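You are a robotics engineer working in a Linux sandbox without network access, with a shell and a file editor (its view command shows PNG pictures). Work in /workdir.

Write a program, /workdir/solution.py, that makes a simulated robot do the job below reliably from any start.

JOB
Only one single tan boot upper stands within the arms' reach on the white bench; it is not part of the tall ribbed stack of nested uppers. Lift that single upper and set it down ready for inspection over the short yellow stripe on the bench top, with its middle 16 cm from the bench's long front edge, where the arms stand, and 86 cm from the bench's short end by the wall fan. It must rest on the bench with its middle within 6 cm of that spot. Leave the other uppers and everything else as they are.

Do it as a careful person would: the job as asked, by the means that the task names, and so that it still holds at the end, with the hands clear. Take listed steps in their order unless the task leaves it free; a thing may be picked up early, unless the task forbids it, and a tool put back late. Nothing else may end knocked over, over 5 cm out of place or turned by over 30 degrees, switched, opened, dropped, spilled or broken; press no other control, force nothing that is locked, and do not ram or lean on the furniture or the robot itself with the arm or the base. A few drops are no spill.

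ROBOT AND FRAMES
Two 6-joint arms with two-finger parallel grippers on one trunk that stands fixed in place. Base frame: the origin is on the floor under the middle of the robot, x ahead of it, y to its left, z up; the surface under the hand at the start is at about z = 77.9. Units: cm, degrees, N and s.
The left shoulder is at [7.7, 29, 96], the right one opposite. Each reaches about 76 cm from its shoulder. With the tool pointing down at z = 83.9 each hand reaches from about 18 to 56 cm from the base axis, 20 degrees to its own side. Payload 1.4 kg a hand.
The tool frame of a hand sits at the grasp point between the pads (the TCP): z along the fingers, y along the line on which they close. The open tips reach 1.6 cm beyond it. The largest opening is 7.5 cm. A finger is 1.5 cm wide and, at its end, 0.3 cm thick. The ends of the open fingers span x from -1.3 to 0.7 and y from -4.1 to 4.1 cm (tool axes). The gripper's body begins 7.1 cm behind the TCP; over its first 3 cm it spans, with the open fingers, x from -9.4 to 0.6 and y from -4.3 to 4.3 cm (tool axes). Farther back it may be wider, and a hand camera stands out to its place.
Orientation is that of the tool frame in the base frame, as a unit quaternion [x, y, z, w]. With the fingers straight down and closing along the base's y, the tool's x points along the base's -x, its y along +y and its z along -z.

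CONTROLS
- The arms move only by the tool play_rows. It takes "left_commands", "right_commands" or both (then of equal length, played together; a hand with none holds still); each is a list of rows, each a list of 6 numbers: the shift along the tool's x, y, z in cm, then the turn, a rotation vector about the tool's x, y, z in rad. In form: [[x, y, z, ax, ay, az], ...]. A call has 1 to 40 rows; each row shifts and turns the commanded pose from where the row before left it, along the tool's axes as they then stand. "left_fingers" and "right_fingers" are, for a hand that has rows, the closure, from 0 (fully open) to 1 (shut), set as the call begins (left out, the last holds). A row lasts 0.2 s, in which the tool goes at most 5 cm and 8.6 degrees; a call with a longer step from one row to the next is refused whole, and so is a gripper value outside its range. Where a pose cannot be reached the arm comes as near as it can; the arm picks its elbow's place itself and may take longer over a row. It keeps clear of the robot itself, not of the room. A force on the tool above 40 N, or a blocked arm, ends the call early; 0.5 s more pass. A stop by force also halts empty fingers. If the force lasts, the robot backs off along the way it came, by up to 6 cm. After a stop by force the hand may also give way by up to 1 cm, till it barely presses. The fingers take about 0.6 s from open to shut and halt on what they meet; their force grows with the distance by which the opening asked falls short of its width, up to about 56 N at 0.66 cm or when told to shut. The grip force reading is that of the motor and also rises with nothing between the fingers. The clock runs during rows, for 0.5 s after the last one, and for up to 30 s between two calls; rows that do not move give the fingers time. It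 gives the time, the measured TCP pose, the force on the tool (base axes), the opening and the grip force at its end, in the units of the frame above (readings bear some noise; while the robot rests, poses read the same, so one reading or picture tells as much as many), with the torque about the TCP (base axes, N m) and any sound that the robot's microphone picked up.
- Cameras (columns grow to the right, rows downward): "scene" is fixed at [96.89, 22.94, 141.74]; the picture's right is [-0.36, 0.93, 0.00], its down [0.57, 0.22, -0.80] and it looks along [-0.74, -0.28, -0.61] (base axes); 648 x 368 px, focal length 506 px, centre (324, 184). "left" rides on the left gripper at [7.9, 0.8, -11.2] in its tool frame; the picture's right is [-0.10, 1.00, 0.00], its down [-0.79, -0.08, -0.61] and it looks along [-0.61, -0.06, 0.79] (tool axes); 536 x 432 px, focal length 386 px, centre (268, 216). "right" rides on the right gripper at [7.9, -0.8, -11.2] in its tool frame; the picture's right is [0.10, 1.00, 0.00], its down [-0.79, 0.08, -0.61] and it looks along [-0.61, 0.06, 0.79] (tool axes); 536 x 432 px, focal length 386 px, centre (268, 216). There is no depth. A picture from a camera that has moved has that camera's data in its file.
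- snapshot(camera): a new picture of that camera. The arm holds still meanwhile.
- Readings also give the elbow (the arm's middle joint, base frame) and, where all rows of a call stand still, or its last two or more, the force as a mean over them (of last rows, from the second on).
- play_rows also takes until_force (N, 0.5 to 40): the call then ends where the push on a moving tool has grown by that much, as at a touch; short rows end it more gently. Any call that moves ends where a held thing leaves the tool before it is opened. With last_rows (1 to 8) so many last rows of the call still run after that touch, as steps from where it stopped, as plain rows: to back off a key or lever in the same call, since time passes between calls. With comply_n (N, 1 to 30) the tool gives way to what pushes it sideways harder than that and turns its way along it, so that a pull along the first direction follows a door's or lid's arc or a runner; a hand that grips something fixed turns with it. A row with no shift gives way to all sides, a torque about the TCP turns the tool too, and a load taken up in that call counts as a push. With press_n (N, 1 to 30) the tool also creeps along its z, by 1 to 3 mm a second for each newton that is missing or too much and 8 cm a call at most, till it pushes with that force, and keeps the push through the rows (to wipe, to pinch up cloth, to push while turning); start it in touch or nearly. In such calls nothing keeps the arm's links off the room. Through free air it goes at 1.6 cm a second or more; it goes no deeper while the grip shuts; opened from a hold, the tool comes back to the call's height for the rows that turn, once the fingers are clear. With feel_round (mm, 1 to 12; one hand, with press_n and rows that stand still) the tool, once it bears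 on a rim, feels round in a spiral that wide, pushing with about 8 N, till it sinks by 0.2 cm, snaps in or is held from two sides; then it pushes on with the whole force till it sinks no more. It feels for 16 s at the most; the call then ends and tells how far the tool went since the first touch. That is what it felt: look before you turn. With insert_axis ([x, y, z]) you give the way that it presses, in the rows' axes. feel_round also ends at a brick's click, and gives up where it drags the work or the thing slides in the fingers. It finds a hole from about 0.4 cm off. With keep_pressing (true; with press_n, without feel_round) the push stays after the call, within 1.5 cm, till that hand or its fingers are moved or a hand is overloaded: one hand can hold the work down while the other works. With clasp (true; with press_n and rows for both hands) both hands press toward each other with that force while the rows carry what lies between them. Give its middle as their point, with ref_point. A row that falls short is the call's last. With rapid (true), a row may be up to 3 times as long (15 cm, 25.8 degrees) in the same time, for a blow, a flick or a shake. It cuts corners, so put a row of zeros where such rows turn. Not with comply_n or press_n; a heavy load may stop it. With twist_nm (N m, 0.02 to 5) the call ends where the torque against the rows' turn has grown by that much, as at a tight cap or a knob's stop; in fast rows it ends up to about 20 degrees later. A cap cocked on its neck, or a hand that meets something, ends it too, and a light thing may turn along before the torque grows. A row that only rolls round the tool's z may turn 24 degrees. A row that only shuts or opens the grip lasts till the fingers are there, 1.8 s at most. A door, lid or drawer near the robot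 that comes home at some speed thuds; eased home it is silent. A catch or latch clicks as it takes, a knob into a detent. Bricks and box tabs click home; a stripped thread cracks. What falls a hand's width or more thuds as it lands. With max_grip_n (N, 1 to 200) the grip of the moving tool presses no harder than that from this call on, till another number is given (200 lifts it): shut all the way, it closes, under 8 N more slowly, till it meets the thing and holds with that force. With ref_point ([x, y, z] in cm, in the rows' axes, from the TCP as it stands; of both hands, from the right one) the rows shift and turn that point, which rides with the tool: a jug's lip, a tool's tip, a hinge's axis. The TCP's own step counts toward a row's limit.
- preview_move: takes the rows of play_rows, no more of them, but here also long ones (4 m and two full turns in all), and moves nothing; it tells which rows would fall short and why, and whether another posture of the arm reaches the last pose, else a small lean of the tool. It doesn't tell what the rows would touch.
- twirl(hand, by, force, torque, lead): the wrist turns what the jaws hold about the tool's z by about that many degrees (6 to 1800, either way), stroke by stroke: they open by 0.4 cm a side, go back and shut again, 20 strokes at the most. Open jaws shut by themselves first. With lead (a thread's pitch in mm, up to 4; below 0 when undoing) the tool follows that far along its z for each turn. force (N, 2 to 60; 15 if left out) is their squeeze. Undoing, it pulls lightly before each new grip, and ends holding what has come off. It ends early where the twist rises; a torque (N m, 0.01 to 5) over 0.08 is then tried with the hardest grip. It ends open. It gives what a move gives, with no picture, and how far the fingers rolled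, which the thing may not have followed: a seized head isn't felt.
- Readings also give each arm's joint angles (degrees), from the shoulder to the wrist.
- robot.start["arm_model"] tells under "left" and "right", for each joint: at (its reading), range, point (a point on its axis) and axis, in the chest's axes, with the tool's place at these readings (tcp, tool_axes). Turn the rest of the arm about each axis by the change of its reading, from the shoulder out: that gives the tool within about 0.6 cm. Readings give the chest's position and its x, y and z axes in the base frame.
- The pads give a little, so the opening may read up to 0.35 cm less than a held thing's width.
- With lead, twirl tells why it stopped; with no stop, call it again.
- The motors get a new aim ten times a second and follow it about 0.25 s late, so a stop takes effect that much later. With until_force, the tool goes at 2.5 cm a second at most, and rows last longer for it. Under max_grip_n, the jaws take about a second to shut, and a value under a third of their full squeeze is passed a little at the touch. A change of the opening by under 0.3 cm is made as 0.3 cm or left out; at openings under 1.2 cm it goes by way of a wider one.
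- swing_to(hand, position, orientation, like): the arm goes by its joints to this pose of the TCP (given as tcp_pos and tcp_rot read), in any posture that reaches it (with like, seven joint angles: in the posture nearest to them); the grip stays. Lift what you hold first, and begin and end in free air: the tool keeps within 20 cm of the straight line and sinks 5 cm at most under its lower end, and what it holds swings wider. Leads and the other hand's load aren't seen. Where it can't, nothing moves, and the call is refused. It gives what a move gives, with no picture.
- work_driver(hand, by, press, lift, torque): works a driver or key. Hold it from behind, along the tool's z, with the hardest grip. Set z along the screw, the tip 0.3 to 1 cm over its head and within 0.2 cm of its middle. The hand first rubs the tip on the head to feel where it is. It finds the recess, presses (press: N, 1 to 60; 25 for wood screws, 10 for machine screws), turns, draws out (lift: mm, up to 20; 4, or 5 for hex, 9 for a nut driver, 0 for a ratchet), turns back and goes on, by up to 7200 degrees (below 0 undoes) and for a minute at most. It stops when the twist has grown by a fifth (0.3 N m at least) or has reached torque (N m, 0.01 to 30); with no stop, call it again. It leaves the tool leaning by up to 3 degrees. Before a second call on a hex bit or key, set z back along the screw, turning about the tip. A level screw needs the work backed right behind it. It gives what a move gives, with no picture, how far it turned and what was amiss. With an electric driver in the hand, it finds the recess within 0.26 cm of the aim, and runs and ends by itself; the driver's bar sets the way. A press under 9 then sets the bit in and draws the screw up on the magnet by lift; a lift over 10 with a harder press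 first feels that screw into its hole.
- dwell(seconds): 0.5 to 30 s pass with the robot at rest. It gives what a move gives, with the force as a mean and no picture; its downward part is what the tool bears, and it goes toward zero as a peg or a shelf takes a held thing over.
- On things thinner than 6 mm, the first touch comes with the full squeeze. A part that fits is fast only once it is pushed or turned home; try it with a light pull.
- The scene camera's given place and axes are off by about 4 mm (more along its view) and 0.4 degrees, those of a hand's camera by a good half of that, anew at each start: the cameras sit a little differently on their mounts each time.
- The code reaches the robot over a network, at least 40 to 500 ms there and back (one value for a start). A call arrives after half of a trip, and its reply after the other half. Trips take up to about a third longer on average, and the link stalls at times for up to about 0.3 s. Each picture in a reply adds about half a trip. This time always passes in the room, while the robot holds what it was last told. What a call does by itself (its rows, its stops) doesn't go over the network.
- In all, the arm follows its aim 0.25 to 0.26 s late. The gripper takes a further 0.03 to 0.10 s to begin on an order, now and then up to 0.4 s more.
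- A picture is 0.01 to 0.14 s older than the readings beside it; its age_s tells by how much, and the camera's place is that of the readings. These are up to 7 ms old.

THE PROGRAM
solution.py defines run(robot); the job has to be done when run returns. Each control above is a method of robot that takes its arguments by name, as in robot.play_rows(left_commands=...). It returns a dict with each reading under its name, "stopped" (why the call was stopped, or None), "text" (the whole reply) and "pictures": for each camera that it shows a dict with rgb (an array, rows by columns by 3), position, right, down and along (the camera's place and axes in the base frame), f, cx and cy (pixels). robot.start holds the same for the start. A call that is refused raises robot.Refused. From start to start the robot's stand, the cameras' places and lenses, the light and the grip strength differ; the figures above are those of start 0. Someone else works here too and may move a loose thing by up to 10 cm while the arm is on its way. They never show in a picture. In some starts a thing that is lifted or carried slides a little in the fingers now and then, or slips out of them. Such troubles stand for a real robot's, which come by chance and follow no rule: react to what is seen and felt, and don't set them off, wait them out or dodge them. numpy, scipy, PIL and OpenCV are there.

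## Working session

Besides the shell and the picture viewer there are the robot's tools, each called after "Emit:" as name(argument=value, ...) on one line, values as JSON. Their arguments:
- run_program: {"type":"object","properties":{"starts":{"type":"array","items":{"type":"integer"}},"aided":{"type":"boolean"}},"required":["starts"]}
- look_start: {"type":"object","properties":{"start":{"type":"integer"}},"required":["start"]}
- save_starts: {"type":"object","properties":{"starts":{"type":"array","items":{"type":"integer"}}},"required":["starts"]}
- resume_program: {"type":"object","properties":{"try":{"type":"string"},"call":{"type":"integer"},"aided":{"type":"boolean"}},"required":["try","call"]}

Start 0 reads:
time: 0.0
left_tcp_pos: [30.83, 12.92, 97.97]
left_tcp_rot: [0.001, 1.0, 0.001, 0.003]
left_force: [-0.2, 0.0, 0.1]
left_wrist_torque: [-0.02, -0.01, 0.0]
left_gripper_width: 7.5
left_gripper_force: 0.0
left_joint angles: [30.5, 14.3, 0.0, 88.5, 77.0, 90.3, 30.3]
left_elbow: [13.31, 25.7, 121.61]
right_tcp_pos: [31.89, -10.17, 97.99]
right_tcp_rot: [-0.002, 1.0, 0.001, 0.005]
right_force: [0.2, -0.1, 0.4]
right_wrist_torque: [0.0, 0.03, 0.01]
right_gripper_width: 7.5
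right_gripper_force: 0.0
right_joint angles: [33.3, 19.5, 0.0, 81.7, 78.4, 90.2, 33.1]
right_elbow: [15.01, -24.1, 120.91]
chest position: [-0.02, -0.02, 95.99]
chest axes: [[1.0, 0.0003, 0.0], [-0.0003, 1.0, 0.0], [0.0, 0.0, 1.0]]
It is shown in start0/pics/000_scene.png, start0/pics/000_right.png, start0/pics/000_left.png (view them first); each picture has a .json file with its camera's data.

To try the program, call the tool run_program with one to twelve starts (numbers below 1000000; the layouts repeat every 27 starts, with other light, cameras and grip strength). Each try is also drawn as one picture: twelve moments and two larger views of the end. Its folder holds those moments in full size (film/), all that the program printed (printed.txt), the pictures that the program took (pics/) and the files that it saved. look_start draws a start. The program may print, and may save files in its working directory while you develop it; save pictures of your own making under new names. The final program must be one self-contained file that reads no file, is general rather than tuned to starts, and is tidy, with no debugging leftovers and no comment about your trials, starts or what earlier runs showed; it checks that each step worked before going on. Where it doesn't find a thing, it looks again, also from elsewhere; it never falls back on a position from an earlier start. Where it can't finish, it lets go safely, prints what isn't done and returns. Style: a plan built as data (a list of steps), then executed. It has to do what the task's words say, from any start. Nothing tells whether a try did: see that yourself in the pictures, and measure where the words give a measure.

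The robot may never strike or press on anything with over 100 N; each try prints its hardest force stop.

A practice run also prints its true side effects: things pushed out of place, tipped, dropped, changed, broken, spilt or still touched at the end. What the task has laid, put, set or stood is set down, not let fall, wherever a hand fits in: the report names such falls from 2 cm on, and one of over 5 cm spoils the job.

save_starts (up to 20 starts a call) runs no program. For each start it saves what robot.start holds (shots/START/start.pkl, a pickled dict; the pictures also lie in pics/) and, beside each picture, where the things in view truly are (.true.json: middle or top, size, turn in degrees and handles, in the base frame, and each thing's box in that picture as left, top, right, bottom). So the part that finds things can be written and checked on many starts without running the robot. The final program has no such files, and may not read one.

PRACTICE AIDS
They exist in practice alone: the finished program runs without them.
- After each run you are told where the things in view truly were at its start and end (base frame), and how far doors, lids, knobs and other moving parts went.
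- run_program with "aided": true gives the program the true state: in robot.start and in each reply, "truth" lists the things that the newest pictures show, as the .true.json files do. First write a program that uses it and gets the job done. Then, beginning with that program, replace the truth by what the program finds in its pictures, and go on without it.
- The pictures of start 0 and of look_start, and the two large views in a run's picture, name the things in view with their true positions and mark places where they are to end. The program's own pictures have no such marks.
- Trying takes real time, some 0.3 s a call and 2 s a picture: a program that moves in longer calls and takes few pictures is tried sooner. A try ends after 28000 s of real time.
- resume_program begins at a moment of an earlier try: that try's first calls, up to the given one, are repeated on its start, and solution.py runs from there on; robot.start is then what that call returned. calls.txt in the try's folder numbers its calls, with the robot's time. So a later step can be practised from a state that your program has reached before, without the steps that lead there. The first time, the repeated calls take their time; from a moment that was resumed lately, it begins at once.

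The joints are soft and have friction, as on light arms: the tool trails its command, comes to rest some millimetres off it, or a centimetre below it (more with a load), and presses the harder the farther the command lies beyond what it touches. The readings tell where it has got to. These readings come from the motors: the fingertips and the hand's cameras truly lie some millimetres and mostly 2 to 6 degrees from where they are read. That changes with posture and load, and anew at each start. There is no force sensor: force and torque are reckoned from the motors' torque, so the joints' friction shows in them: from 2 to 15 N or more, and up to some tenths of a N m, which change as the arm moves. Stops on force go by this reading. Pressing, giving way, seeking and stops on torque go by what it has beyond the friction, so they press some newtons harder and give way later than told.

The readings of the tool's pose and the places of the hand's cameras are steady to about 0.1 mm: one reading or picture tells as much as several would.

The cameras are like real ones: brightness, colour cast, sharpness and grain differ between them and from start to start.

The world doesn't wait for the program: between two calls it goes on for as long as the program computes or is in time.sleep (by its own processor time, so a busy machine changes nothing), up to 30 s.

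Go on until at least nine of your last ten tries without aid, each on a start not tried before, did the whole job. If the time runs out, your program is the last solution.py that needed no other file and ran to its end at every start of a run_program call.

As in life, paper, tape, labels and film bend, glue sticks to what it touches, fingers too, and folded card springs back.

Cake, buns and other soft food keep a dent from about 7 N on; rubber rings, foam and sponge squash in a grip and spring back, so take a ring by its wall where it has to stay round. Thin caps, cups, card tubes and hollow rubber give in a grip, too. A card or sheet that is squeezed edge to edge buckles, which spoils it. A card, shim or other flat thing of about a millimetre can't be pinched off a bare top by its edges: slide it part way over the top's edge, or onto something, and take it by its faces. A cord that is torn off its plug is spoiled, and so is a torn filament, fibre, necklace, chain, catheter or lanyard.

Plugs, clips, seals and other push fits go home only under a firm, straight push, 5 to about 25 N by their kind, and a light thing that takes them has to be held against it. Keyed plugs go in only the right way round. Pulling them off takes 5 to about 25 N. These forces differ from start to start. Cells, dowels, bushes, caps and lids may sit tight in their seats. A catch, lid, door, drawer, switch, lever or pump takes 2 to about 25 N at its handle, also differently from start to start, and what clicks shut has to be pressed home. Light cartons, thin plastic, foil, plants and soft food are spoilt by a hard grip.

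```bash
cd /workdir && ls -laR . | head -50 && cat start0/pics/*.json
```

```text
.:
total 16
drwxr-xr-x  4 agent agent 4096 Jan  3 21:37 .
drwxr-xr-x 22 root  root  4096 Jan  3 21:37 ..
drwxr-xr-x  2 agent agent 4096 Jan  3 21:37 pics
drwxr-xr-x  3 agent agent 4096 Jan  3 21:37 start0

./pics:
total 8
drwxr-xr-x 2 agent agent 4096 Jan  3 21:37 .
drwxr-xr-x 4 agent agent 4096 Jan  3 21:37 ..

./start0:
total 12
drwxr-xr-x 3 agent agent 4096 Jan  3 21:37 .
drwxr-xr-x 4 agent agent 4096 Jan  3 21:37 ..
drwxr-xr-x 2 agent agent 4096 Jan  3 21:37 pics

./start0/pics:
total 956
drwxr-xr-x 2 agent agent   4096 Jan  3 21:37 .
drwxr-xr-x 3 agent agent   4096 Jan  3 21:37 ..
-rw-r--r-- 1 agent agent    196 Jan  1  1970 000_left.json
-rw-r--r-- 1 agent agent 307526 Jan  1  1970 000_left.png
-rw-r--r-- 1 agent agent    197 Jan  1  1970 000_right.json
-rw-r--r-- 1 agent agent 334432 Jan  1  1970 000_right.png
-rw-r--r-- 1 agent agent    195 Jan  1  1970 000_scene.json
-rw-r--r-- 1 agent agent 310872 Jan  1  1970 000_scene.png
{"position": [22.82, 13.73, 109.12], "right": [0.0996, 0.995, 0.0021], "down": [0.7833, -0.0797, 0.6166], "along": [0.6136, -0.0598, -0.7873], "f": 386.0, "cx": 268.0, "cy": 216.0, "age_s": 0.037}{"position": [23.91, -11.07, 109.02], "right": [-0.1015, 0.9948, 0.0007], "down": [0.7811, 0.0792, 0.6193], "along": [0.6161, 0.0635, -0.7852], "f": 386.0, "cx": 268.0, "cy": 216.0, "age_s": 0.028}{"position": [96.89, 22.94, 141.74], "right": [-0.3552, 0.9348, 0.0], "down": [0.567, 0.2154, -0.7951], "along": [-0.7432, -0.2824, -0.6065], "f": 505.5, "cx": 324.0, "cy": 184.0, "age_s": 0.027}
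```

View /workdir/start0/pics/000_scene.png

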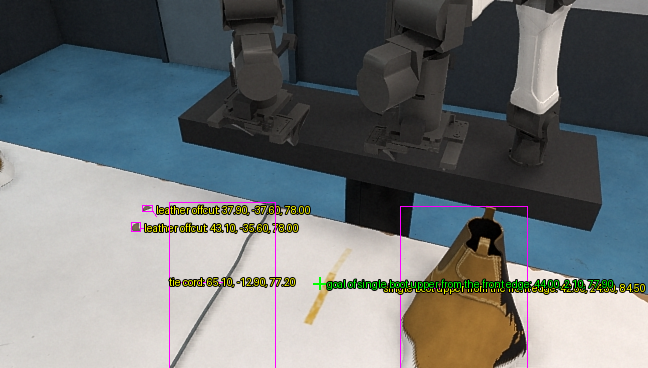

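View /workdir/start0/pics/000_right.png

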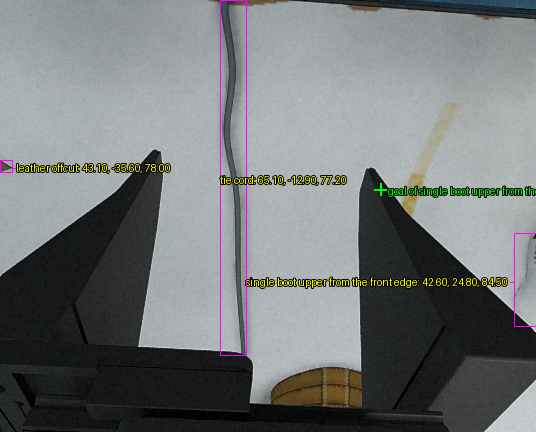

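View /workdir/start0/pics/000_left.png

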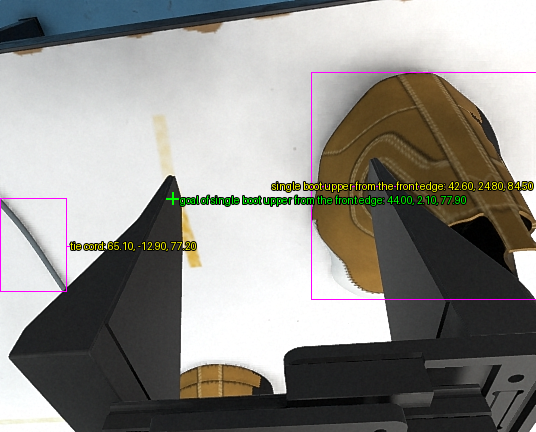

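Emit:
save_starts(starts=[0,1,2,3,4,5,6,7,8,9,10,11,12,13,14,15,16,17,18,19])

```text
shots/0: start.pkl, pics/000_scene.true.json, pics/000_right.true.json, pics/000_left.true.json
shots/1: start.pkl, pics/000_scene.true.json, pics/000_right.true.json, pics/000_left.true.json
shots/2: start.pkl, pics/000_scene.true.json, pics/000_right.true.json, pics/000_left.true.json
shots/3: start.pkl, pics/000_scene.true.json, pics/000_right.true.json, pics/000_left.true.json
shots/4: start.pkl, pics/000_scene.true.json, pics/000_right.true.json, pics/000_left.true.json
shots/5: start.pkl, pics/000_scene.true.json, pics/000_right.true.json, pics/000_left.true.json
shots/6: start.pkl, pics/000_scene.true.json, pics/000_right.true.json, pics/000_left.true.json
shots/7: start.pkl, pics/000_scene.true.json, pics/000_right.true.json, pics/000_left.true.json
shots/8: start.pkl, pics/000_scene.true.json, pics/000_right.true.json, pics/000_left.true.json
shots/9: start.pkl, pics/000_scene.true.json, pics/000_right.true.json, pics/000_left.true.json
shots/10: start.pkl, pics/000_scene.true.json, pics/000_right.true.json, pics/000_left.true.json
shots/11: start.pkl, pics/000_scene.true.json, pics/000_right.true.json, pics/000_left.true.json
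shots/12: start.pkl, pics/000_scene.true.json, pics/000_right.true.json, pics/000_left.true.json
shots/13: start.pkl, pics/000_scene.true.json, pics/000_right.true.json, pics/000_left.true.json
shots/14: start.pkl, pics/000_scene.true.json, pics/000_right.true.json, pics/000_left.true.json
shots/15: start.pkl, pics/000_scene.true.json, pics/000_right.true.json, pics/000_left.true.json
shots/16: start.pkl, pics/000_scene.true.json, pics/000_right.true.json, pics/000_left.true.json
shots/17: start.pkl, pics/000_scene.true.json, pics/000_right.true.json, pics/000_left.true.json
shots/18: start.pkl, pics/000_scene.true.json, pics/000_right.true.json, pics/000_left.true.json
shots/19: start.pkl, pics/000_scene.true.json, pics/000_right.true.json, pics/000_left.true.json
```

Emit:
look_start(start=1)

```text
time: 0.0
left_tcp_pos: [31.29, 11.4, 98.75]
left_tcp_rot: [0.002, 1.0, -0.003, 0.001]
left_force: [-0.1, 0.5, 0.4]
left_wrist_torque: [-0.03, 0.04, 0.01]
left_gripper_width: 7.5
left_gripper_force: 0.1
left_joint angles: [31.9, 17.0, 0.0, 83.2, 79.5, 89.7, 31.7]
left_elbow: [14.29, 24.8, 121.19]
right_tcp_pos: [28.59, -17.19, 98.65]
right_tcp_rot: [0.002, 1.0, 0.001, -0.002]
right_force: [-1.0, -0.5, -0.6]
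right_wrist_torque: [0.03, -0.01, 0.01]
right_gripper_width: 7.5
right_gripper_force: 0.1
right_joint angles: [25.3, 5.9, 0.0, 96.9, 77.3, 89.8, 25.4]
right_elbow: [10.31, -28.01, 122.29]
chest position: [0.01, 0.01, 96.01]
chest axes: [[1.0, -0.0003, 0.0], [0.0003, 1.0, 0.0], [0.0, 0.0, 1.0]]
pictures: runs/002_start1/pics/000_scene.png, runs/002_start1/pics/000_right.png, runs/002_start1/pics/000_left.png
```

Emit:
save_starts(starts=[20,21,22,23,24,25,26,27,28,29,30,31,32,33,34,35,36,37,38,39])

```text
shots/20: start.pkl, pics/000_scene.true.json, pics/000_right.true.json, pics/000_left.true.json
shots/21: start.pkl, pics/000_scene.true.json, pics/000_right.true.json, pics/000_left.true.json
shots/22: start.pkl, pics/000_scene.true.json, pics/000_right.true.json, pics/000_left.true.json
shots/23: start.pkl, pics/000_scene.true.json, pics/000_right.true.json, pics/000_left.true.json
shots/24: start.pkl, pics/000_scene.true.json, pics/000_right.true.json, pics/000_left.true.json
shots/25: start.pkl, pics/000_scene.true.json, pics/000_right.true.json, pics/000_left.true.json
shots/26: start.pkl, pics/000_scene.true.json, pics/000_right.true.json, pics/000_left.true.json
shots/27: start.pkl, pics/000_scene.true.json, pics/000_right.true.json, pics/000_left.true.json
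shots/28: start.pkl, pics/000_scene.true.json, pics/000_right.true.json, pics/000_left.true.json
shots/29: start.pkl, pics/000_scene.true.json, pics/000_right.true.json, pics/000_left.true.json
shots/30: start.pkl, pics/000_scene.true.json, pics/000_right.true.json, pics/000_left.true.json
shots/31: start.pkl, pics/000_scene.true.json, pics/000_right.true.json, pics/000_left.true.json
shots/32: start.pkl, pics/000_scene.true.json, pics/000_right.true.json, pics/000_left.true.json
shots/33: start.pkl, pics/000_scene.true.json, pics/000_right.true.json, pics/000_left.true.json
shots/34: start.pkl, pics/000_scene.true.json, pics/000_right.true.json, pics/000_left.true.json
shots/35: start.pkl, pics/000_scene.true.json, pics/000_right.true.json, pics/000_left.true.json
shots/36: start.pkl, pics/000_scene.true.json, pics/000_right.true.json, pics/000_left.true.json
shots/37: start.pkl, pics/000_scene.true.json, pics/000_right.true.json, pics/000_left.true.json
shots/38: start.pkl, pics/000_scene.true.json, pics/000_right.true.json, pics/000_left.true.json
shots/39: start.pkl, pics/000_scene.true.json, pics/000_right.true.json, pics/000_left.true.json
```

```bash
cd /workdir && cat shots/0/pics/*.true.json; echo; ls shots/0/pics; python3 -c "
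import pickle
d=pickle.load(open('shots/0/start.pkl','rb'))
for k,v in d.items():
    if k!='pictures': print(k,':',v)
print({k:{a:(b if a!='rgb' else b.shape) for a,b in v.items()} for k,v in d['pictures'].items()})
"; nproc; free -g; python3 -c "import cv2,scipy,numpy;print(cv2.__version__,scipy.__version__,numpy.__version__)"; pip list 2>/dev/null
```

```text
{"time_s": 0.0, "things": [{"name": "single boot upper from the front edge", "centre": [42.6, 24.8, 84.5], "corners": [[59.1, 26.2, 78.0], [44.5, 34.1, 78.0], [33.8, 21.8, 78.0], [55.4, 18.0, 78.0]], "top_z": 95.5, "box": [311, 72, 536, 299]}, {"name": "front bench area", "top": [44.1, -3.9, 77.9], "size": [24.0, 26.0], "yaw": -89.0}, {"name": "leather offcut", "centre": [37.9, -37.6, 78.0], "size": [1.6, 1.7, 0.2], "yaw": -99.0, "tilt": 0, "foot_top_z": [77.9, 78.1]}, {"name": "leather offcut", "centre": [43.1, -35.6, 78.0], "size": [2.5, 2.4, 0.2], "yaw": -99.0, "tilt": 0, "foot_top_z": [77.9, 78.1]}, {"name": "tie cord", "centre": [65.1, -12.9, 77.2], "corners": [[114.2, -11.0, 78.2], [114.2, -11.0, 78.2], [27.1, -15.1, 74.5], [27.1, -15.1, 74.5]], "top_z": 78.3, "box": [0, 198, 66, 291]}]}{"time_s": 0.0, "things": [{"name": "single boot upper from the front edge", "centre": [42.6, 24.8, 84.5], "corners": [[59.1, 26.2, 78.0], [44.5, 34.1, 78.0], [33.8, 21.8, 78.0], [55.4, 18.0, 78.0]], "top_z": 95.5, "box": [514, 233, 536, 326]}, {"name": "front bench area", "top": [44.1, -3.9, 77.9], "size": [24.0, 26.0], "yaw": -89.0}, {"name": "leather offcut", "centre": [37.9, -37.6, 78.0], "size": [1.6, 1.7, 0.2], "yaw": -99.0, "tilt": 0, "foot_top_z": [77.9, 78.1]}, {"name": "leather offcut", "centre": [43.1, -35.6, 78.0], "size": [2.5, 2.4, 0.2], "yaw": -99.0, "tilt": 0, "foot_top_z": [77.9, 78.1], "box": [0, 160, 12,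 172]}, {"name": "tie cord", "centre": [65.1, -12.9, 77.2], "corners": [[114.2, -11.0, 78.2], [114.2, -11.0, 78.2], [27.1, -15.1, 74.5], [27.1, -15.1, 74.5]], "top_z": 78.3, "box": [220, 0, 246, 355]}]}{"time_s": 0.0, "things": [{"name": "single boot upper from the front edge", "centre": [42.6, 24.8, 84.5], "corners": [[59.1, 26.2, 78.0], [44.5, 34.1, 78.0], [33.8, 21.8, 78.0], [55.4, 18.0, 78.0]], "top_z": 95.5, "box": [400, 206, 527, 368]}, {"name": "front bench area", "top": [44.1, -3.9, 77.9], "size": [24.0, 26.0], "yaw": -89.0}, {"name": "leather offcut", "centre": [37.9, -37.6, 78.0], "size": [1.6, 1.7, 0.2], "yaw": -99.0, "tilt": 0, "foot_top_z": [77.9, 78.1], "box": [142, 205, 152, 211]}, {"name": "leather offcut", "centre": [43.1, -35.6, 78.0], "size": [2.5, 2.4, 0.2], "yaw": -99.0, "tilt": 0, "foot_top_z": [77.9, 78.1], "box": [131, 222, 140, 231]}, {"name": "tie cord", "centre": [65.1, -12.9, 77.2], "corners": [[114.2, -11.0, 78.2], [114.2, -11.0, 78.2], [27.1, -15.1, 74.5], [27.1, -15.1, 74.5]], "top_z": 78.3, "box": [169, 202, 275, 368]}]}
000_left.json
000_left.png
000_left.true.json
000_right.json
000_right.png
000_right.true.json
000_scene.json
000_scene.png
000_scene.true.json
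stopped : None
text : time: 0.0
left_tcp_pos: [30.83, 12.92, 97.97]
left_tcp_rot: [0.001, 1.0, 0.001, 0.003]
left_force: [-0.2, 0.0, 0.1]
left_wrist_torque: [-0.02, -0.01, 0.0]
left_gripper_width: 7.5
left_gripper_force: 0.0
left_joint angles: [30.5, 14.3, 0.0, 88.5, 77.0, 90.3, 30.3]
left_elbow: [13.31, 25.7, 121.61]
right_tcp_pos: [31.89, -10.17, 97.99]
right_tcp_rot: [-0.002, 1.0, 0.001, 0.005]
right_force: [0.2, -0.1, 0.4]
right_wrist_torque: [0.0, 0.03, 0.01]
right_gripper_width: 7.5
right_gripper_force: 0.0
right_joint angles: [33.3, 19.5, 0.0, 81.7, 78.4, 90.2, 33.1]
right_elbow: [15.01, -24.1, 120.91]
chest position: [-0.02, -0.02, 95.99]
chest axes: [[1.0, 0.0003, 0.0], [-0.0003, 1.0, 0.0], [0.0, 0.0, 1.0]]
time : 0.0
left_tcp_pos : [30.83, 12.92, 97.97]
left_tcp_rot : [0.001, 1.0, 0.001, 0.003]
left_force : [-0.2, 0.0, 0.1]
left_wrist_torque : [-0.02, -0.01, 0.0]
left_gripper_width : 7.5
left_gripper_force : 0.0
left_joint angles : [30.5, 14.3, 0.0, 88.5, 77.0, 90.3, 30.3]
left_elbow : [13.31, 25.7, 121.61]
right_tcp_pos : [31.89, -10.17, 97.99]
right_tcp_rot : [-0.002, 1.0, 0.001, 0.005]
right_force : [0.2, -0.1, 0.4]
right_wrist_torque : [0.0, 0.03, 0.01]
right_gripper_width : 7.5
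right_gripper_force : 0.0
right_joint angles : [33.3, 19.5, 0.0, 81.7, 78.4, 90.2, 33.1]
right_elbow : [15.01, -24.1, 120.91]
chest position : [-0.02, -0.02, 95.99]
chest axes : [[1.0, 0.0003, 0.0], [-0.0003, 1.0, 0.0], [0.0, 0.0, 1.0]]
arm_model : {'left': {'at': [30.45, 14.28, 0.0, 88.48, 76.98, 90.27, 30.31], 'range': [[-148.0, 173.0], [-88.0, 118.0], [0.0, 0.0], [2.0, 175.0], [-88.0, 88.0], [2.0, 178.0], [-118.0, 118.0]], 'point': [[6.0, 30.0, -4.09], [7.72, 28.98, 0.0], [7.72, 28.98, 0.0], [13.33, 25.68, 25.58], [35.07, 12.9, 26.03], [38.51, 10.88, 18.65], [35.13, 12.89, 15.1]], 'axis': [[0.0, 0.0, -1.0], [0.5069, 0.862, 0.0], [0.0, 0.0, 0.0], [0.5069, 0.862, 0.0], [0.5069, 0.862, 0.0], [0.862, -0.5069, 0.0047], [-0.0064, -0.0017, 1.0]], 'slides': [False, False, False, False, False, False, False], 'tcp': [30.81, 12.93, 1.97], 'tool_axes': [[-1.0, 0.0026, -0.0064], [0.0026, 1.0, 0.0018], [0.0064, 0.0017, -1.0]]}, 'right': {'at': [33.29, 19.45, 0.0, 81.67, 78.35, 90.22, 33.1], 'range': [[-148.0, 173.0], [-88.0, 118.0], [0.0, 0.0], [2.0, 175.0], [-88.0, 88.0], [2.0, 178.0], [-118.0, 118.0]], 'point': [[6.0, -30.0, -4.09], [7.67, -28.9, 0.0], [7.67, -28.9, 0.0], [15.02, -24.07, 24.89], [36.08, -10.24, 26.05], [39.44, -8.04, 18.69], [36.17, -10.2, 15.12]], 'axis': [[0.0, 0.0, 1.0], [-0.5489, 0.8359, 0.0], [0.0, 0.0, 0.0], [-0.5489, 0.8359, 0.0], [-0.5489, 0.8359, 0.0], [-0.8358, -0.5489, -0.0091], [0.0098, 0.0017, -1.0]], 'slides': [False, False, False, False, False, False, False], 'tcp': [31.9, -10.19, 1.98], 'tool_axes': [[-0.9999, -0.0033, -0.0098], [-0.0033, 1.0, 0.0017], [0.0098, 0.0017, -1.0]]}}
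{'scene': {'position': array([ 96.89,  22.94, 141.74]), 'right': array([-0.3552,  0.9348,  0.    ]), 'down': array([ 0.567 ,  0.2154, -0.7951]), 'along': array([-0.7432, -0.2824, -0.6065]), 'f': 505.5, 'cx': 324.0, 'cy': 184.0, 'age_s': 0.027, 'rgb': (368, 648, 3)}, 'right': {'position': array([ 23.91, -11.07, 109.02]), 'right': array([-1.015e-01,  9.948e-01,  7.000e-04]), 'down': array([0.7811, 0.0792, 0.6193]), 'along': array([ 0.6161,  0.0635, -0.7852]), 'f': 386.0, 'cx': 268.0, 'cy': 216.0, 'age_s': 0.028, 'rgb': (432, 536, 3)}, 'left': {'position': array([ 22.82,  13.73, 109.12]), 'right': array([0.0996, 0.995 , 0.0021]), 'down': array([ 0.7833, -0.0797,  0.6166]), 'along': array([ 0.6136, -0.0598, -0.7873]), 'f': 386.0, 'cx': 268.0, 'cy': 216.0, 'age_s': 0.037, 'rgb': (432, 536, 3)}}
2
               total        used        free      shared  buff/cache   available
Mem:               3           0           3           0           0           3
Swap:              0           0           0
4.12.0 1.16.1 2.3.5
```

View /workdir/runs/002_start1/pics/000_scene.png

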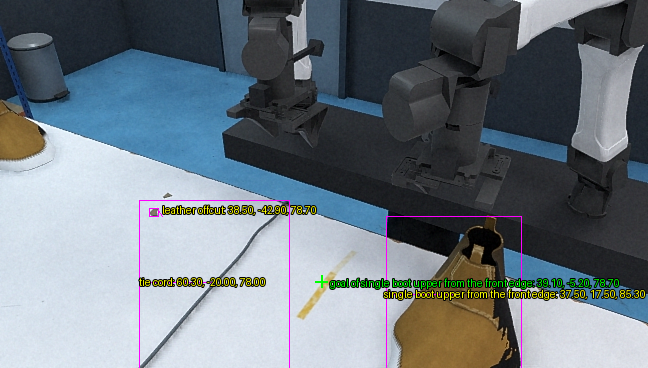

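```bash
cd /workdir && mkdir -p dev && cat > dev/table.py <<'E'
import json,pickle,glob,numpy as np,sys
from PIL import Image, ImageDraw
for s in range(40):
    t=json.load(open(f'shots/{s}/pics/000_scene.true.json'))['things']
    d=pickle.load(open(f'shots/{s}/start.pkl','rb'))
    u=[x for x in t if x['name'].startswith('single')]
    a=[x for x in t if x['name'].startswith('front')]
    print(s,[ (x['centre'],x.get('corners'),x.get('top_z')) for x in u],[(x['top'],x['yaw']) for x in a], set(x['name'] for x in t)-{'leather offcut','tie cord','front bench area','single boot upper from the front edge'})
    c=d['pictures']['scene']
    print('    cam',c['position'],c['along'],c['f'],d['left_tcp_pos'],d['right_tcp_pos'])
for cam in ['scene','left','right']:
  for k in range(0,36,12):
    ims=[Image.fromarray(pickle.load(open(f'shots/{s}/start.pkl','rb'))['pictures'][cam]['rgb']) for s in range(k,k+12)]
    w,h=ims[0].size
    n=3 if cam=='scene' else 4
    S=Image.new('RGB',(w*n,h*(12//n)))
    for i,im in enumerate(ims):
        ImageDraw.Draw(im).text((5,5),str(k+i),fill=(255,0,0))
        S.paste(im,((i%n)*w,(i//n)*h))
    S.save(f'dev/sheet_{cam}_{k}.png')
E
python3 dev/table.py
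```

```text
0 [([42.6, 24.8, 84.5], [[59.1, 26.2, 78.0], [44.5, 34.1, 78.0], [33.8, 21.8, 78.0], [55.4, 18.0, 78.0]], 95.5)] [([44.1, -3.9, 77.9], -89.0)] set()
    cam [ 96.89  22.94 141.74] [-0.7432 -0.2824 -0.6065] 505.5 [30.83, 12.92, 97.97] [31.89, -10.17, 97.99]
1 [([37.5, 17.5, 85.3], [[54.0, 19.0, 78.8], [39.3, 26.8, 78.8], [28.8, 14.4, 78.8], [50.4, 10.8, 78.8]], 96.3)] [([39.2, -11.2, 78.7], -89.0)] set()
    cam [ 91.01  24.04 139.42] [-0.7191 -0.3981 -0.5696] 505.5 [31.29, 11.4, 98.75] [28.59, -17.19, 98.65]
2 [([37.9, 23.1, 83.9], [[54.4, 24.4, 77.3], [39.8, 32.4, 77.3], [29.1, 20.1, 77.3], [50.7, 16.2, 77.3]], 94.8)] [([39.1, -5.6, 77.2], -90.0)] set()
    cam [ 66.88 -41.68 147.97] [-0.3721  0.4862 -0.7907] 505.5 [30.56, 13.74, 100.4] [30.06, -14.11, 97.2]
3 [([44.7, 23.2, 85.4], [[61.3, 23.4, 78.9], [47.3, 32.4, 78.9], [35.8, 20.9, 78.9], [57.0, 15.5, 78.9]], 96.4)] [([44.1, -5.5, 78.8], -94.0)] set()
    cam [130.56   1.71 160.64] [-0.8022  0.0029 -0.5971] 505.5 [28.87, 16.62, 98.89] [30.97, -12.22, 98.84]
4 [([38.8, 20.9, 83.7], [[55.2, 23.5, 77.1], [40.0, 30.3, 77.1], [30.2, 17.3, 77.1], [52.1, 15.0, 77.1]], 94.6)] [([42.3, -7.6, 77.0], -85.0)] set()
    cam [129.25   4.42 156.17] [-0.8137 -0.0394 -0.5799] 505.5 [24.84, 11.15, 102.66] [30.3, -13.52, 97.0]
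5 [([42.6, 20.5, 85.6], [[59.2, 20.6, 79.1], [45.2, 29.6, 79.1], [33.6, 18.2, 79.1], [54.9, 12.7, 79.1]], 96.6)] [([41.9, -8.2, 79.0], -94.0)] set()
    cam [ 80.35 -20.16 156.38] [-0.4329  0.2515 -0.8656] 505.5 [26.3, 7.59, 99.02] [30.51, -13.61, 99.03]
6 [([41.6, 30.2, 85.0], [[58.0, 33.3, 78.5], [42.6, 39.7, 78.5], [33.2, 26.4, 78.5], [55.1, 24.8, 78.5]], 96.0)] [([46.0, 1.9, 78.4], -84.0)] set()
    cam [130.77  43.28 151.15] [-0.798  -0.3242 -0.508 ] 505.5 [30.75, 24.55, 101.11] [26.52, -6.58, 98.43]
7 [([37.0, 20.8, 83.9], [[53.4, 22.9, 77.4], [38.5, 30.2, 77.4], [28.3, 17.4, 77.4], [50.1, 14.5, 77.4]], 94.9)] [([39.6, -7.8, 77.3], -87.0)] set()
    cam [ 73.33  20.57 157.33] [-0.4971 -0.3232 -0.8053] 505.5 [31.61, 10.49, 97.24] [29.57, -15.43, 97.32]
8 [([35.7, 27.5, 85.1], [[52.1, 30.3, 78.6], [36.9, 36.9, 78.6], [27.3, 23.8, 78.6], [49.1, 21.8, 78.6]], 96.1)] [([39.6, -1.0, 78.5], -85.0)] set()
    cam [ 94.93  35.09 132.2 ] [-0.7725 -0.4069 -0.4875] 505.5 [27.73, 18.62, 102.79] [26.04, -8.44, 98.5]
9 [([44.7, 20.6, 84.9], [[61.3, 20.3, 78.4], [47.5, 29.7, 78.4], [35.6, 18.5, 78.4], [56.7, 12.5, 78.4]], 95.9)] [([43.1, -8.1, 78.3], -95.0)] set()
    cam [125.61  -4.75 165.56] [-0.7648  0.04   -0.643 ] 505.5 [26.33, 7.46, 98.32] [30.69, -13.45, 98.72]
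10 [([37.4, 20.9, 84.1], [[53.8, 23.9, 77.6], [38.4, 30.4, 77.6], [29.0, 17.1, 77.6], [50.9, 15.4, 77.6]], 95.1)] [([41.7, -7.5, 77.5], -84.0)] set()
    cam [ 97.49 -27.01 183.82] [-0.504   0.2478 -0.8274] 505.5 [31.66, 11.0, 97.52] [30.34, -13.69, 97.5]
11 [([41.6, 16.2, 84.7], [[58.2, 15.6, 78.2], [44.6, 25.2, 78.2], [32.5, 14.3, 78.2], [53.5, 7.9, 78.2]], 95.7)] [([39.5, -12.4, 78.1], -96.0)] set()
    cam [ 90.14 -25.8  144.18] [-0.6358  0.2735 -0.7218] 505.5 [26.85, 5.29, 98.15] [28.52, -17.12, 102.69]
12 [([40.2, 30.6, 84.4], [[56.5, 33.8, 77.9], [41.1, 40.1, 77.9], [31.8, 26.7, 77.9], [53.7, 25.2, 77.9]], 95.4)] [([44.7, 2.3, 77.8], -83.0)] set()
    cam [ 94.94  20.14 146.08] [-0.7161 -0.147  -0.6823] 505.5 [29.42, 15.89, 97.83] [26.5, -6.22, 101.28]
13 [([41.6, 15.6, 85.6], [[58.3, 15.4, 79.0], [44.4, 24.7, 79.0], [32.6, 13.5, 79.0], [53.8, 7.6, 79.0]], 96.5)] [([40.3, -13.0, 78.9], -95.0)] set()
    cam [ 96.39 -15.1  142.  ] [-0.7572  0.134  -0.6393] 485.6 [26.67, 6.15, 98.94] [28.51, -17.37, 98.94]
14 [([40.4, 22.5, 85.4], [[57.0, 24.0, 78.8], [42.3, 31.8, 78.8], [31.7, 19.5, 78.8], [53.3, 15.8, 78.8]], 96.3)] [([42.0, -6.2, 78.7], -89.0)] set()
    cam [106.26 -31.12 176.98] [-0.5747  0.2971 -0.7625] 505.5 [30.49, 13.11, 98.81] [29.19, -15.91, 98.76]
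15 [([41.3, 29.5, 85.6], [[57.6, 32.8, 79.1], [42.2, 39.0, 79.1], [32.9, 25.6, 79.1], [54.8, 24.2, 79.1]], 96.6)] [([45.9, 1.2, 79.0], -83.0)] set()
    cam [130.05  32.1  157.73] [-0.7943 -0.2224 -0.5653] 505.5 [28.65, 17.02, 99.0] [25.81, -8.57, 99.0]
16 [([42.3, 15.1, 85.5], [[59.0, 15.4, 79.0], [44.9, 24.3, 79.0], [33.4, 12.7, 79.0], [54.7, 7.5, 79.0]], 96.4)] [([41.8, -13.6, 78.8], -93.0)] set()
    cam [ 90.47  14.24 147.78] [-0.6809 -0.3011 -0.6677] 505.5 [26.17, 7.3, 98.92] [31.93, -23.04, 98.83]
17 [([41.3, 19.5, 84.9], [[57.9, 19.4, 78.4], [44.0, 28.6, 78.4], [32.3, 17.3, 78.4], [53.5, 11.6, 78.4]], 95.9)] [([40.1, -9.1, 78.3], -95.0)] set()
    cam [101.51   2.18 134.7 ] [-0.8386 -0.0598 -0.5414] 505.5 [30.36, 13.57, 98.38] [29.65, -15.17, 98.4]
18 [([37.4, 19.2, 85.4], [[54.0, 20.9, 78.9], [39.1, 28.5, 78.9], [28.7, 16.0, 78.9], [50.4, 12.7, 78.9]], 96.3)] [([39.5, -9.5, 78.8], -88.0)] set()
    cam [118.67  -8.93 168.51] [-0.7359  0.0726 -0.6731] 505.5 [26.15, 7.51, 100.73] [29.94, -14.49, 98.77]
19 [([40.9, 23.2, 83.8], [[57.3, 25.6, 77.3], [42.3, 32.7, 77.3], [32.3, 19.8, 77.3], [54.1, 17.2, 77.3]], 94.8)] [([43.8, -5.3, 77.2], -86.0)] set()
    cam [104.32  15.17 131.06] [-0.8384 -0.186  -0.5123] 505.5 [30.22, 13.98, 100.05] [30.73, -12.69, 100.91]
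20 [([41.9, 17.2, 85.0], [[58.6, 17.0, 78.5], [44.8, 26.3, 78.5], [32.9, 15.2, 78.5], [54.0, 9.2, 78.5]], 96.0)] [([40.5, -11.4, 78.4], -95.0)] set()
    cam [ 89.83  -7.64 150.15] [-0.683   0.0552 -0.7284] 493.7 [26.15, 7.48, 102.66] [32.65, -22.02, 98.41]
21 [([42.1, 19.6, 84.3], [[58.7, 20.4, 77.8], [44.3, 28.8, 77.8], [33.2, 16.9, 77.8], [54.6, 12.3, 77.8]], 95.3)] [([42.4, -9.1, 77.7], -92.0)] set()
    cam [101.37 -16.78 134.1 ] [-0.7773  0.2087 -0.5935] 505.5 [31.37, 11.1, 97.78] [29.95, -14.39, 97.67]
22 [([35.3, 24.4, 84.1], [[51.6, 27.3, 77.6], [36.3, 33.8, 77.6], [26.8, 20.6, 77.6], [48.7, 18.8, 77.6]], 95.1)] [([39.4, -4.0, 77.5], -84.0)] set()
    cam [ 43.15 -46.09 152.92] [-0.1554  0.543  -0.8252] 505.5 [29.69, 15.05, 102.41] [25.62, -9.55, 100.08]
23 [([40.2, 22.8, 85.6], [[56.8, 23.9, 79.0], [42.3, 32.1, 79.0], [31.3, 20.0, 79.0], [52.9, 15.8, 79.0]], 96.5)] [([41.0, -5.9, 78.9], -91.0)] set()
    cam [ 74.23  41.61 150.16] [-0.411  -0.5222 -0.7472] 505.5 [30.72, 12.58, 98.96] [30.97, -12.1, 98.94]
24 [([38.2, 24.4, 85.0], [[54.6, 27.3, 78.5], [39.2, 33.8, 78.5], [29.8, 20.6, 78.5], [51.6, 18.8, 78.5]], 95.9)] [([41.5, -3.6, 78.4], -86.0)] set()
    cam [101.71  -8.77 132.19] [-0.8181  0.1651 -0.5509] 478.8 [30.25, 14.19, 98.45] [29.96, -14.02, 98.34]
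25 [([40.6, 21.7, 84.1], [[57.2, 22.6, 77.6], [42.8, 31.0, 77.6], [31.7, 19.0, 77.6], [53.2, 14.6, 77.6]], 95.0)] [([41.1, -7.0, 77.4], -91.0)] set()
    cam [ 84.44  12.46 153.35] [-0.6351 -0.1835 -0.7504] 505.5 [31.67, 10.26, 97.55] [29.77, -15.07, 100.55]
26 [([38.7, 22.0, 85.4], [[55.4, 22.7, 78.9], [41.1, 31.2, 78.9], [29.9, 19.4, 78.9], [51.3, 14.6, 78.9]], 96.3)] [([38.8, -6.7, 78.8], -92.0)] set()
    cam [ 90.02   9.44 147.25] [-0.7256 -0.1287 -0.676 ] 505.5 [29.93, 14.34, 98.79] [30.44, -13.35, 98.8]
27 [([42.6, 24.8, 85.2], [[59.1, 26.2, 78.6], [44.5, 34.1, 78.6], [33.8, 21.8, 78.6], [55.4, 18.0, 78.6]], 96.1)] [([44.1, -3.9, 78.5], -89.0)] set()
    cam [105.63   1.42 133.3 ] [-0.8402  0.0282 -0.5415] 505.5 [30.53, 13.58, 98.58] [31.62, -11.03, 98.61]
28 [([37.5, 17.5, 85.3], [[54.0, 19.1, 78.8], [39.3, 26.8, 78.8], [28.8, 14.4, 78.8], [50.4, 10.8, 78.8]], 96.3)] [([39.2, -11.2, 78.7], -89.0)] set()
    cam [ 90.62  17.27 143.42] [-0.725 -0.306 -0.617] 505.5 [31.11, 12.13, 98.79] [24.42, -12.18, 103.23]
29 [([37.9, 23.0, 85.1], [[54.4, 24.4, 78.5], [39.8, 32.4, 78.5], [29.1, 20.1, 78.5], [50.7, 16.2, 78.5]], 96.0)] [([39.1, -5.6, 78.4], -90.0)] set()
    cam [ 90.93   1.33 145.98] [-0.7246  0.0107 -0.6891] 492.7 [30.14, 14.72, 98.43] [29.34, -15.67, 102.62]
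30 [([44.7, 23.2, 84.1], [[61.3, 23.4, 77.5], [47.3, 32.4, 77.5], [35.8, 20.9, 77.5], [57.0, 15.5, 77.5]], 95.0)] [([44.1, -5.5, 77.4], -94.0)] set()
    cam [ 93.63  25.7  144.18] [-0.6847 -0.3466 -0.6412] 505.5 [30.15, 14.01, 97.44] [25.3, -9.82, 101.71]
31 [([38.8, 20.9, 84.8], [[55.2, 23.5, 78.2], [40.0, 30.3, 78.2], [30.2, 17.3, 78.2], [52.1, 15.0, 78.2]], 95.7)] [([42.3, -7.6, 78.1], -85.0)] set()
    cam [101.63  -1.67 135.6 ] [-0.8158  0.0231 -0.5778] 491.4 [26.04, 7.72, 98.2] [29.63, -14.94, 100.81]
32 [([42.6, 20.5, 85.1], [[59.2, 20.6, 78.5], [45.2, 29.6, 78.5], [33.6, 18.2, 78.5], [54.9, 12.7, 78.5]], 96.0)] [([41.9, -8.2, 78.4], -94.0)] set()
    cam [ 99.63  -1.43 140.24] [-0.7909  0.0073 -0.6119] 505.5 [25.86, 8.54, 101.63] [25.26, -10.54, 102.04]
33 [([41.6, 30.2, 84.3], [[58.0, 33.3, 77.8], [42.6, 39.7, 77.8], [33.2, 26.4, 77.8], [55.1, 24.8, 77.8]], 95.3)] [([46.0, 1.9, 77.7], -84.0)] set()
    cam [123.27  38.86 163.31] [-0.7353 -0.2846 -0.6151] 505.5 [28.08, 17.93, 101.54] [31.83, -9.62, 97.75]
34 [([37.0, 20.8, 84.5], [[53.4, 22.9, 78.0], [38.5, 30.2, 78.0], [28.3, 17.4, 78.0], [50.1, 14.5, 78.0]], 95.5)] [([39.6, -7.8, 77.9], -87.0)] set()
    cam [ 99.96   3.06 185.34] [-0.5835 -0.0264 -0.8117] 505.5 [31.58, 10.69, 97.89] [29.2, -16.12, 97.88]
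35 [([35.8, 27.4, 84.2], [[52.1, 30.2, 77.7], [36.9, 36.9, 77.7], [27.3, 23.8, 77.7], [49.1, 21.8, 77.7]], 95.2)] [([39.6, -1.0, 77.6], -85.0)] set()
    cam [130.21   1.51 150.73] [-0.8418  0.0495 -0.5375] 505.5 [28.07, 17.93, 102.75] [31.04, -12.05, 97.66]
36 [([44.7, 20.6, 85.4], [[61.3, 20.3, 78.9], [47.5, 29.7, 78.9], [35.6, 18.5, 78.9], [56.7, 12.5, 78.9]], 96.4)] [([43.1, -8.1, 78.8], -95.0)] set()
    cam [130.34  -5.39 159.67] [-0.806   0.0452 -0.5903] 505.5 [30.31, 13.58, 98.85] [30.51, -12.81, 98.84]
37 [([37.4, 20.9, 85.5], [[53.8, 23.9, 79.0], [38.4, 30.4, 79.0], [29.0, 17.1, 79.0], [50.9, 15.4, 79.0]], 96.5)] [([41.7, -7.5, 78.9], -84.0)] set()
    cam [129.53  -2.79 156.48] [-0.8187  0.0323 -0.5733] 505.5 [31.33, 11.95, 98.95] [29.25, -15.86, 98.88]
38 [([41.6, 16.2, 85.5], [[58.2, 15.6, 79.0], [44.6, 25.2, 79.0], [32.5, 14.3, 79.0], [53.5, 7.9, 79.0]], 96.5)] [([39.5, -12.4, 78.9], -96.0)] set()
    cam [129.25   7.72 155.38] [-0.8323 -0.1256 -0.5399] 505.5 [26.3, 7.17, 98.98] [31.6, -23.51, 98.92]
39 [([40.2, 30.6, 83.8], [[56.5, 33.8, 77.3], [41.1, 40.1, 77.3], [31.8, 26.7, 77.3], [53.7, 25.3, 77.3]], 94.7)] [([44.7, 2.3, 77.2], -83.0)] set()
    cam [ 99.16  31.52 136.2 ] [-0.7679 -0.3114 -0.5597] 505.5 [29.36, 15.96, 102.4] [26.81, -4.84, 99.97]
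```

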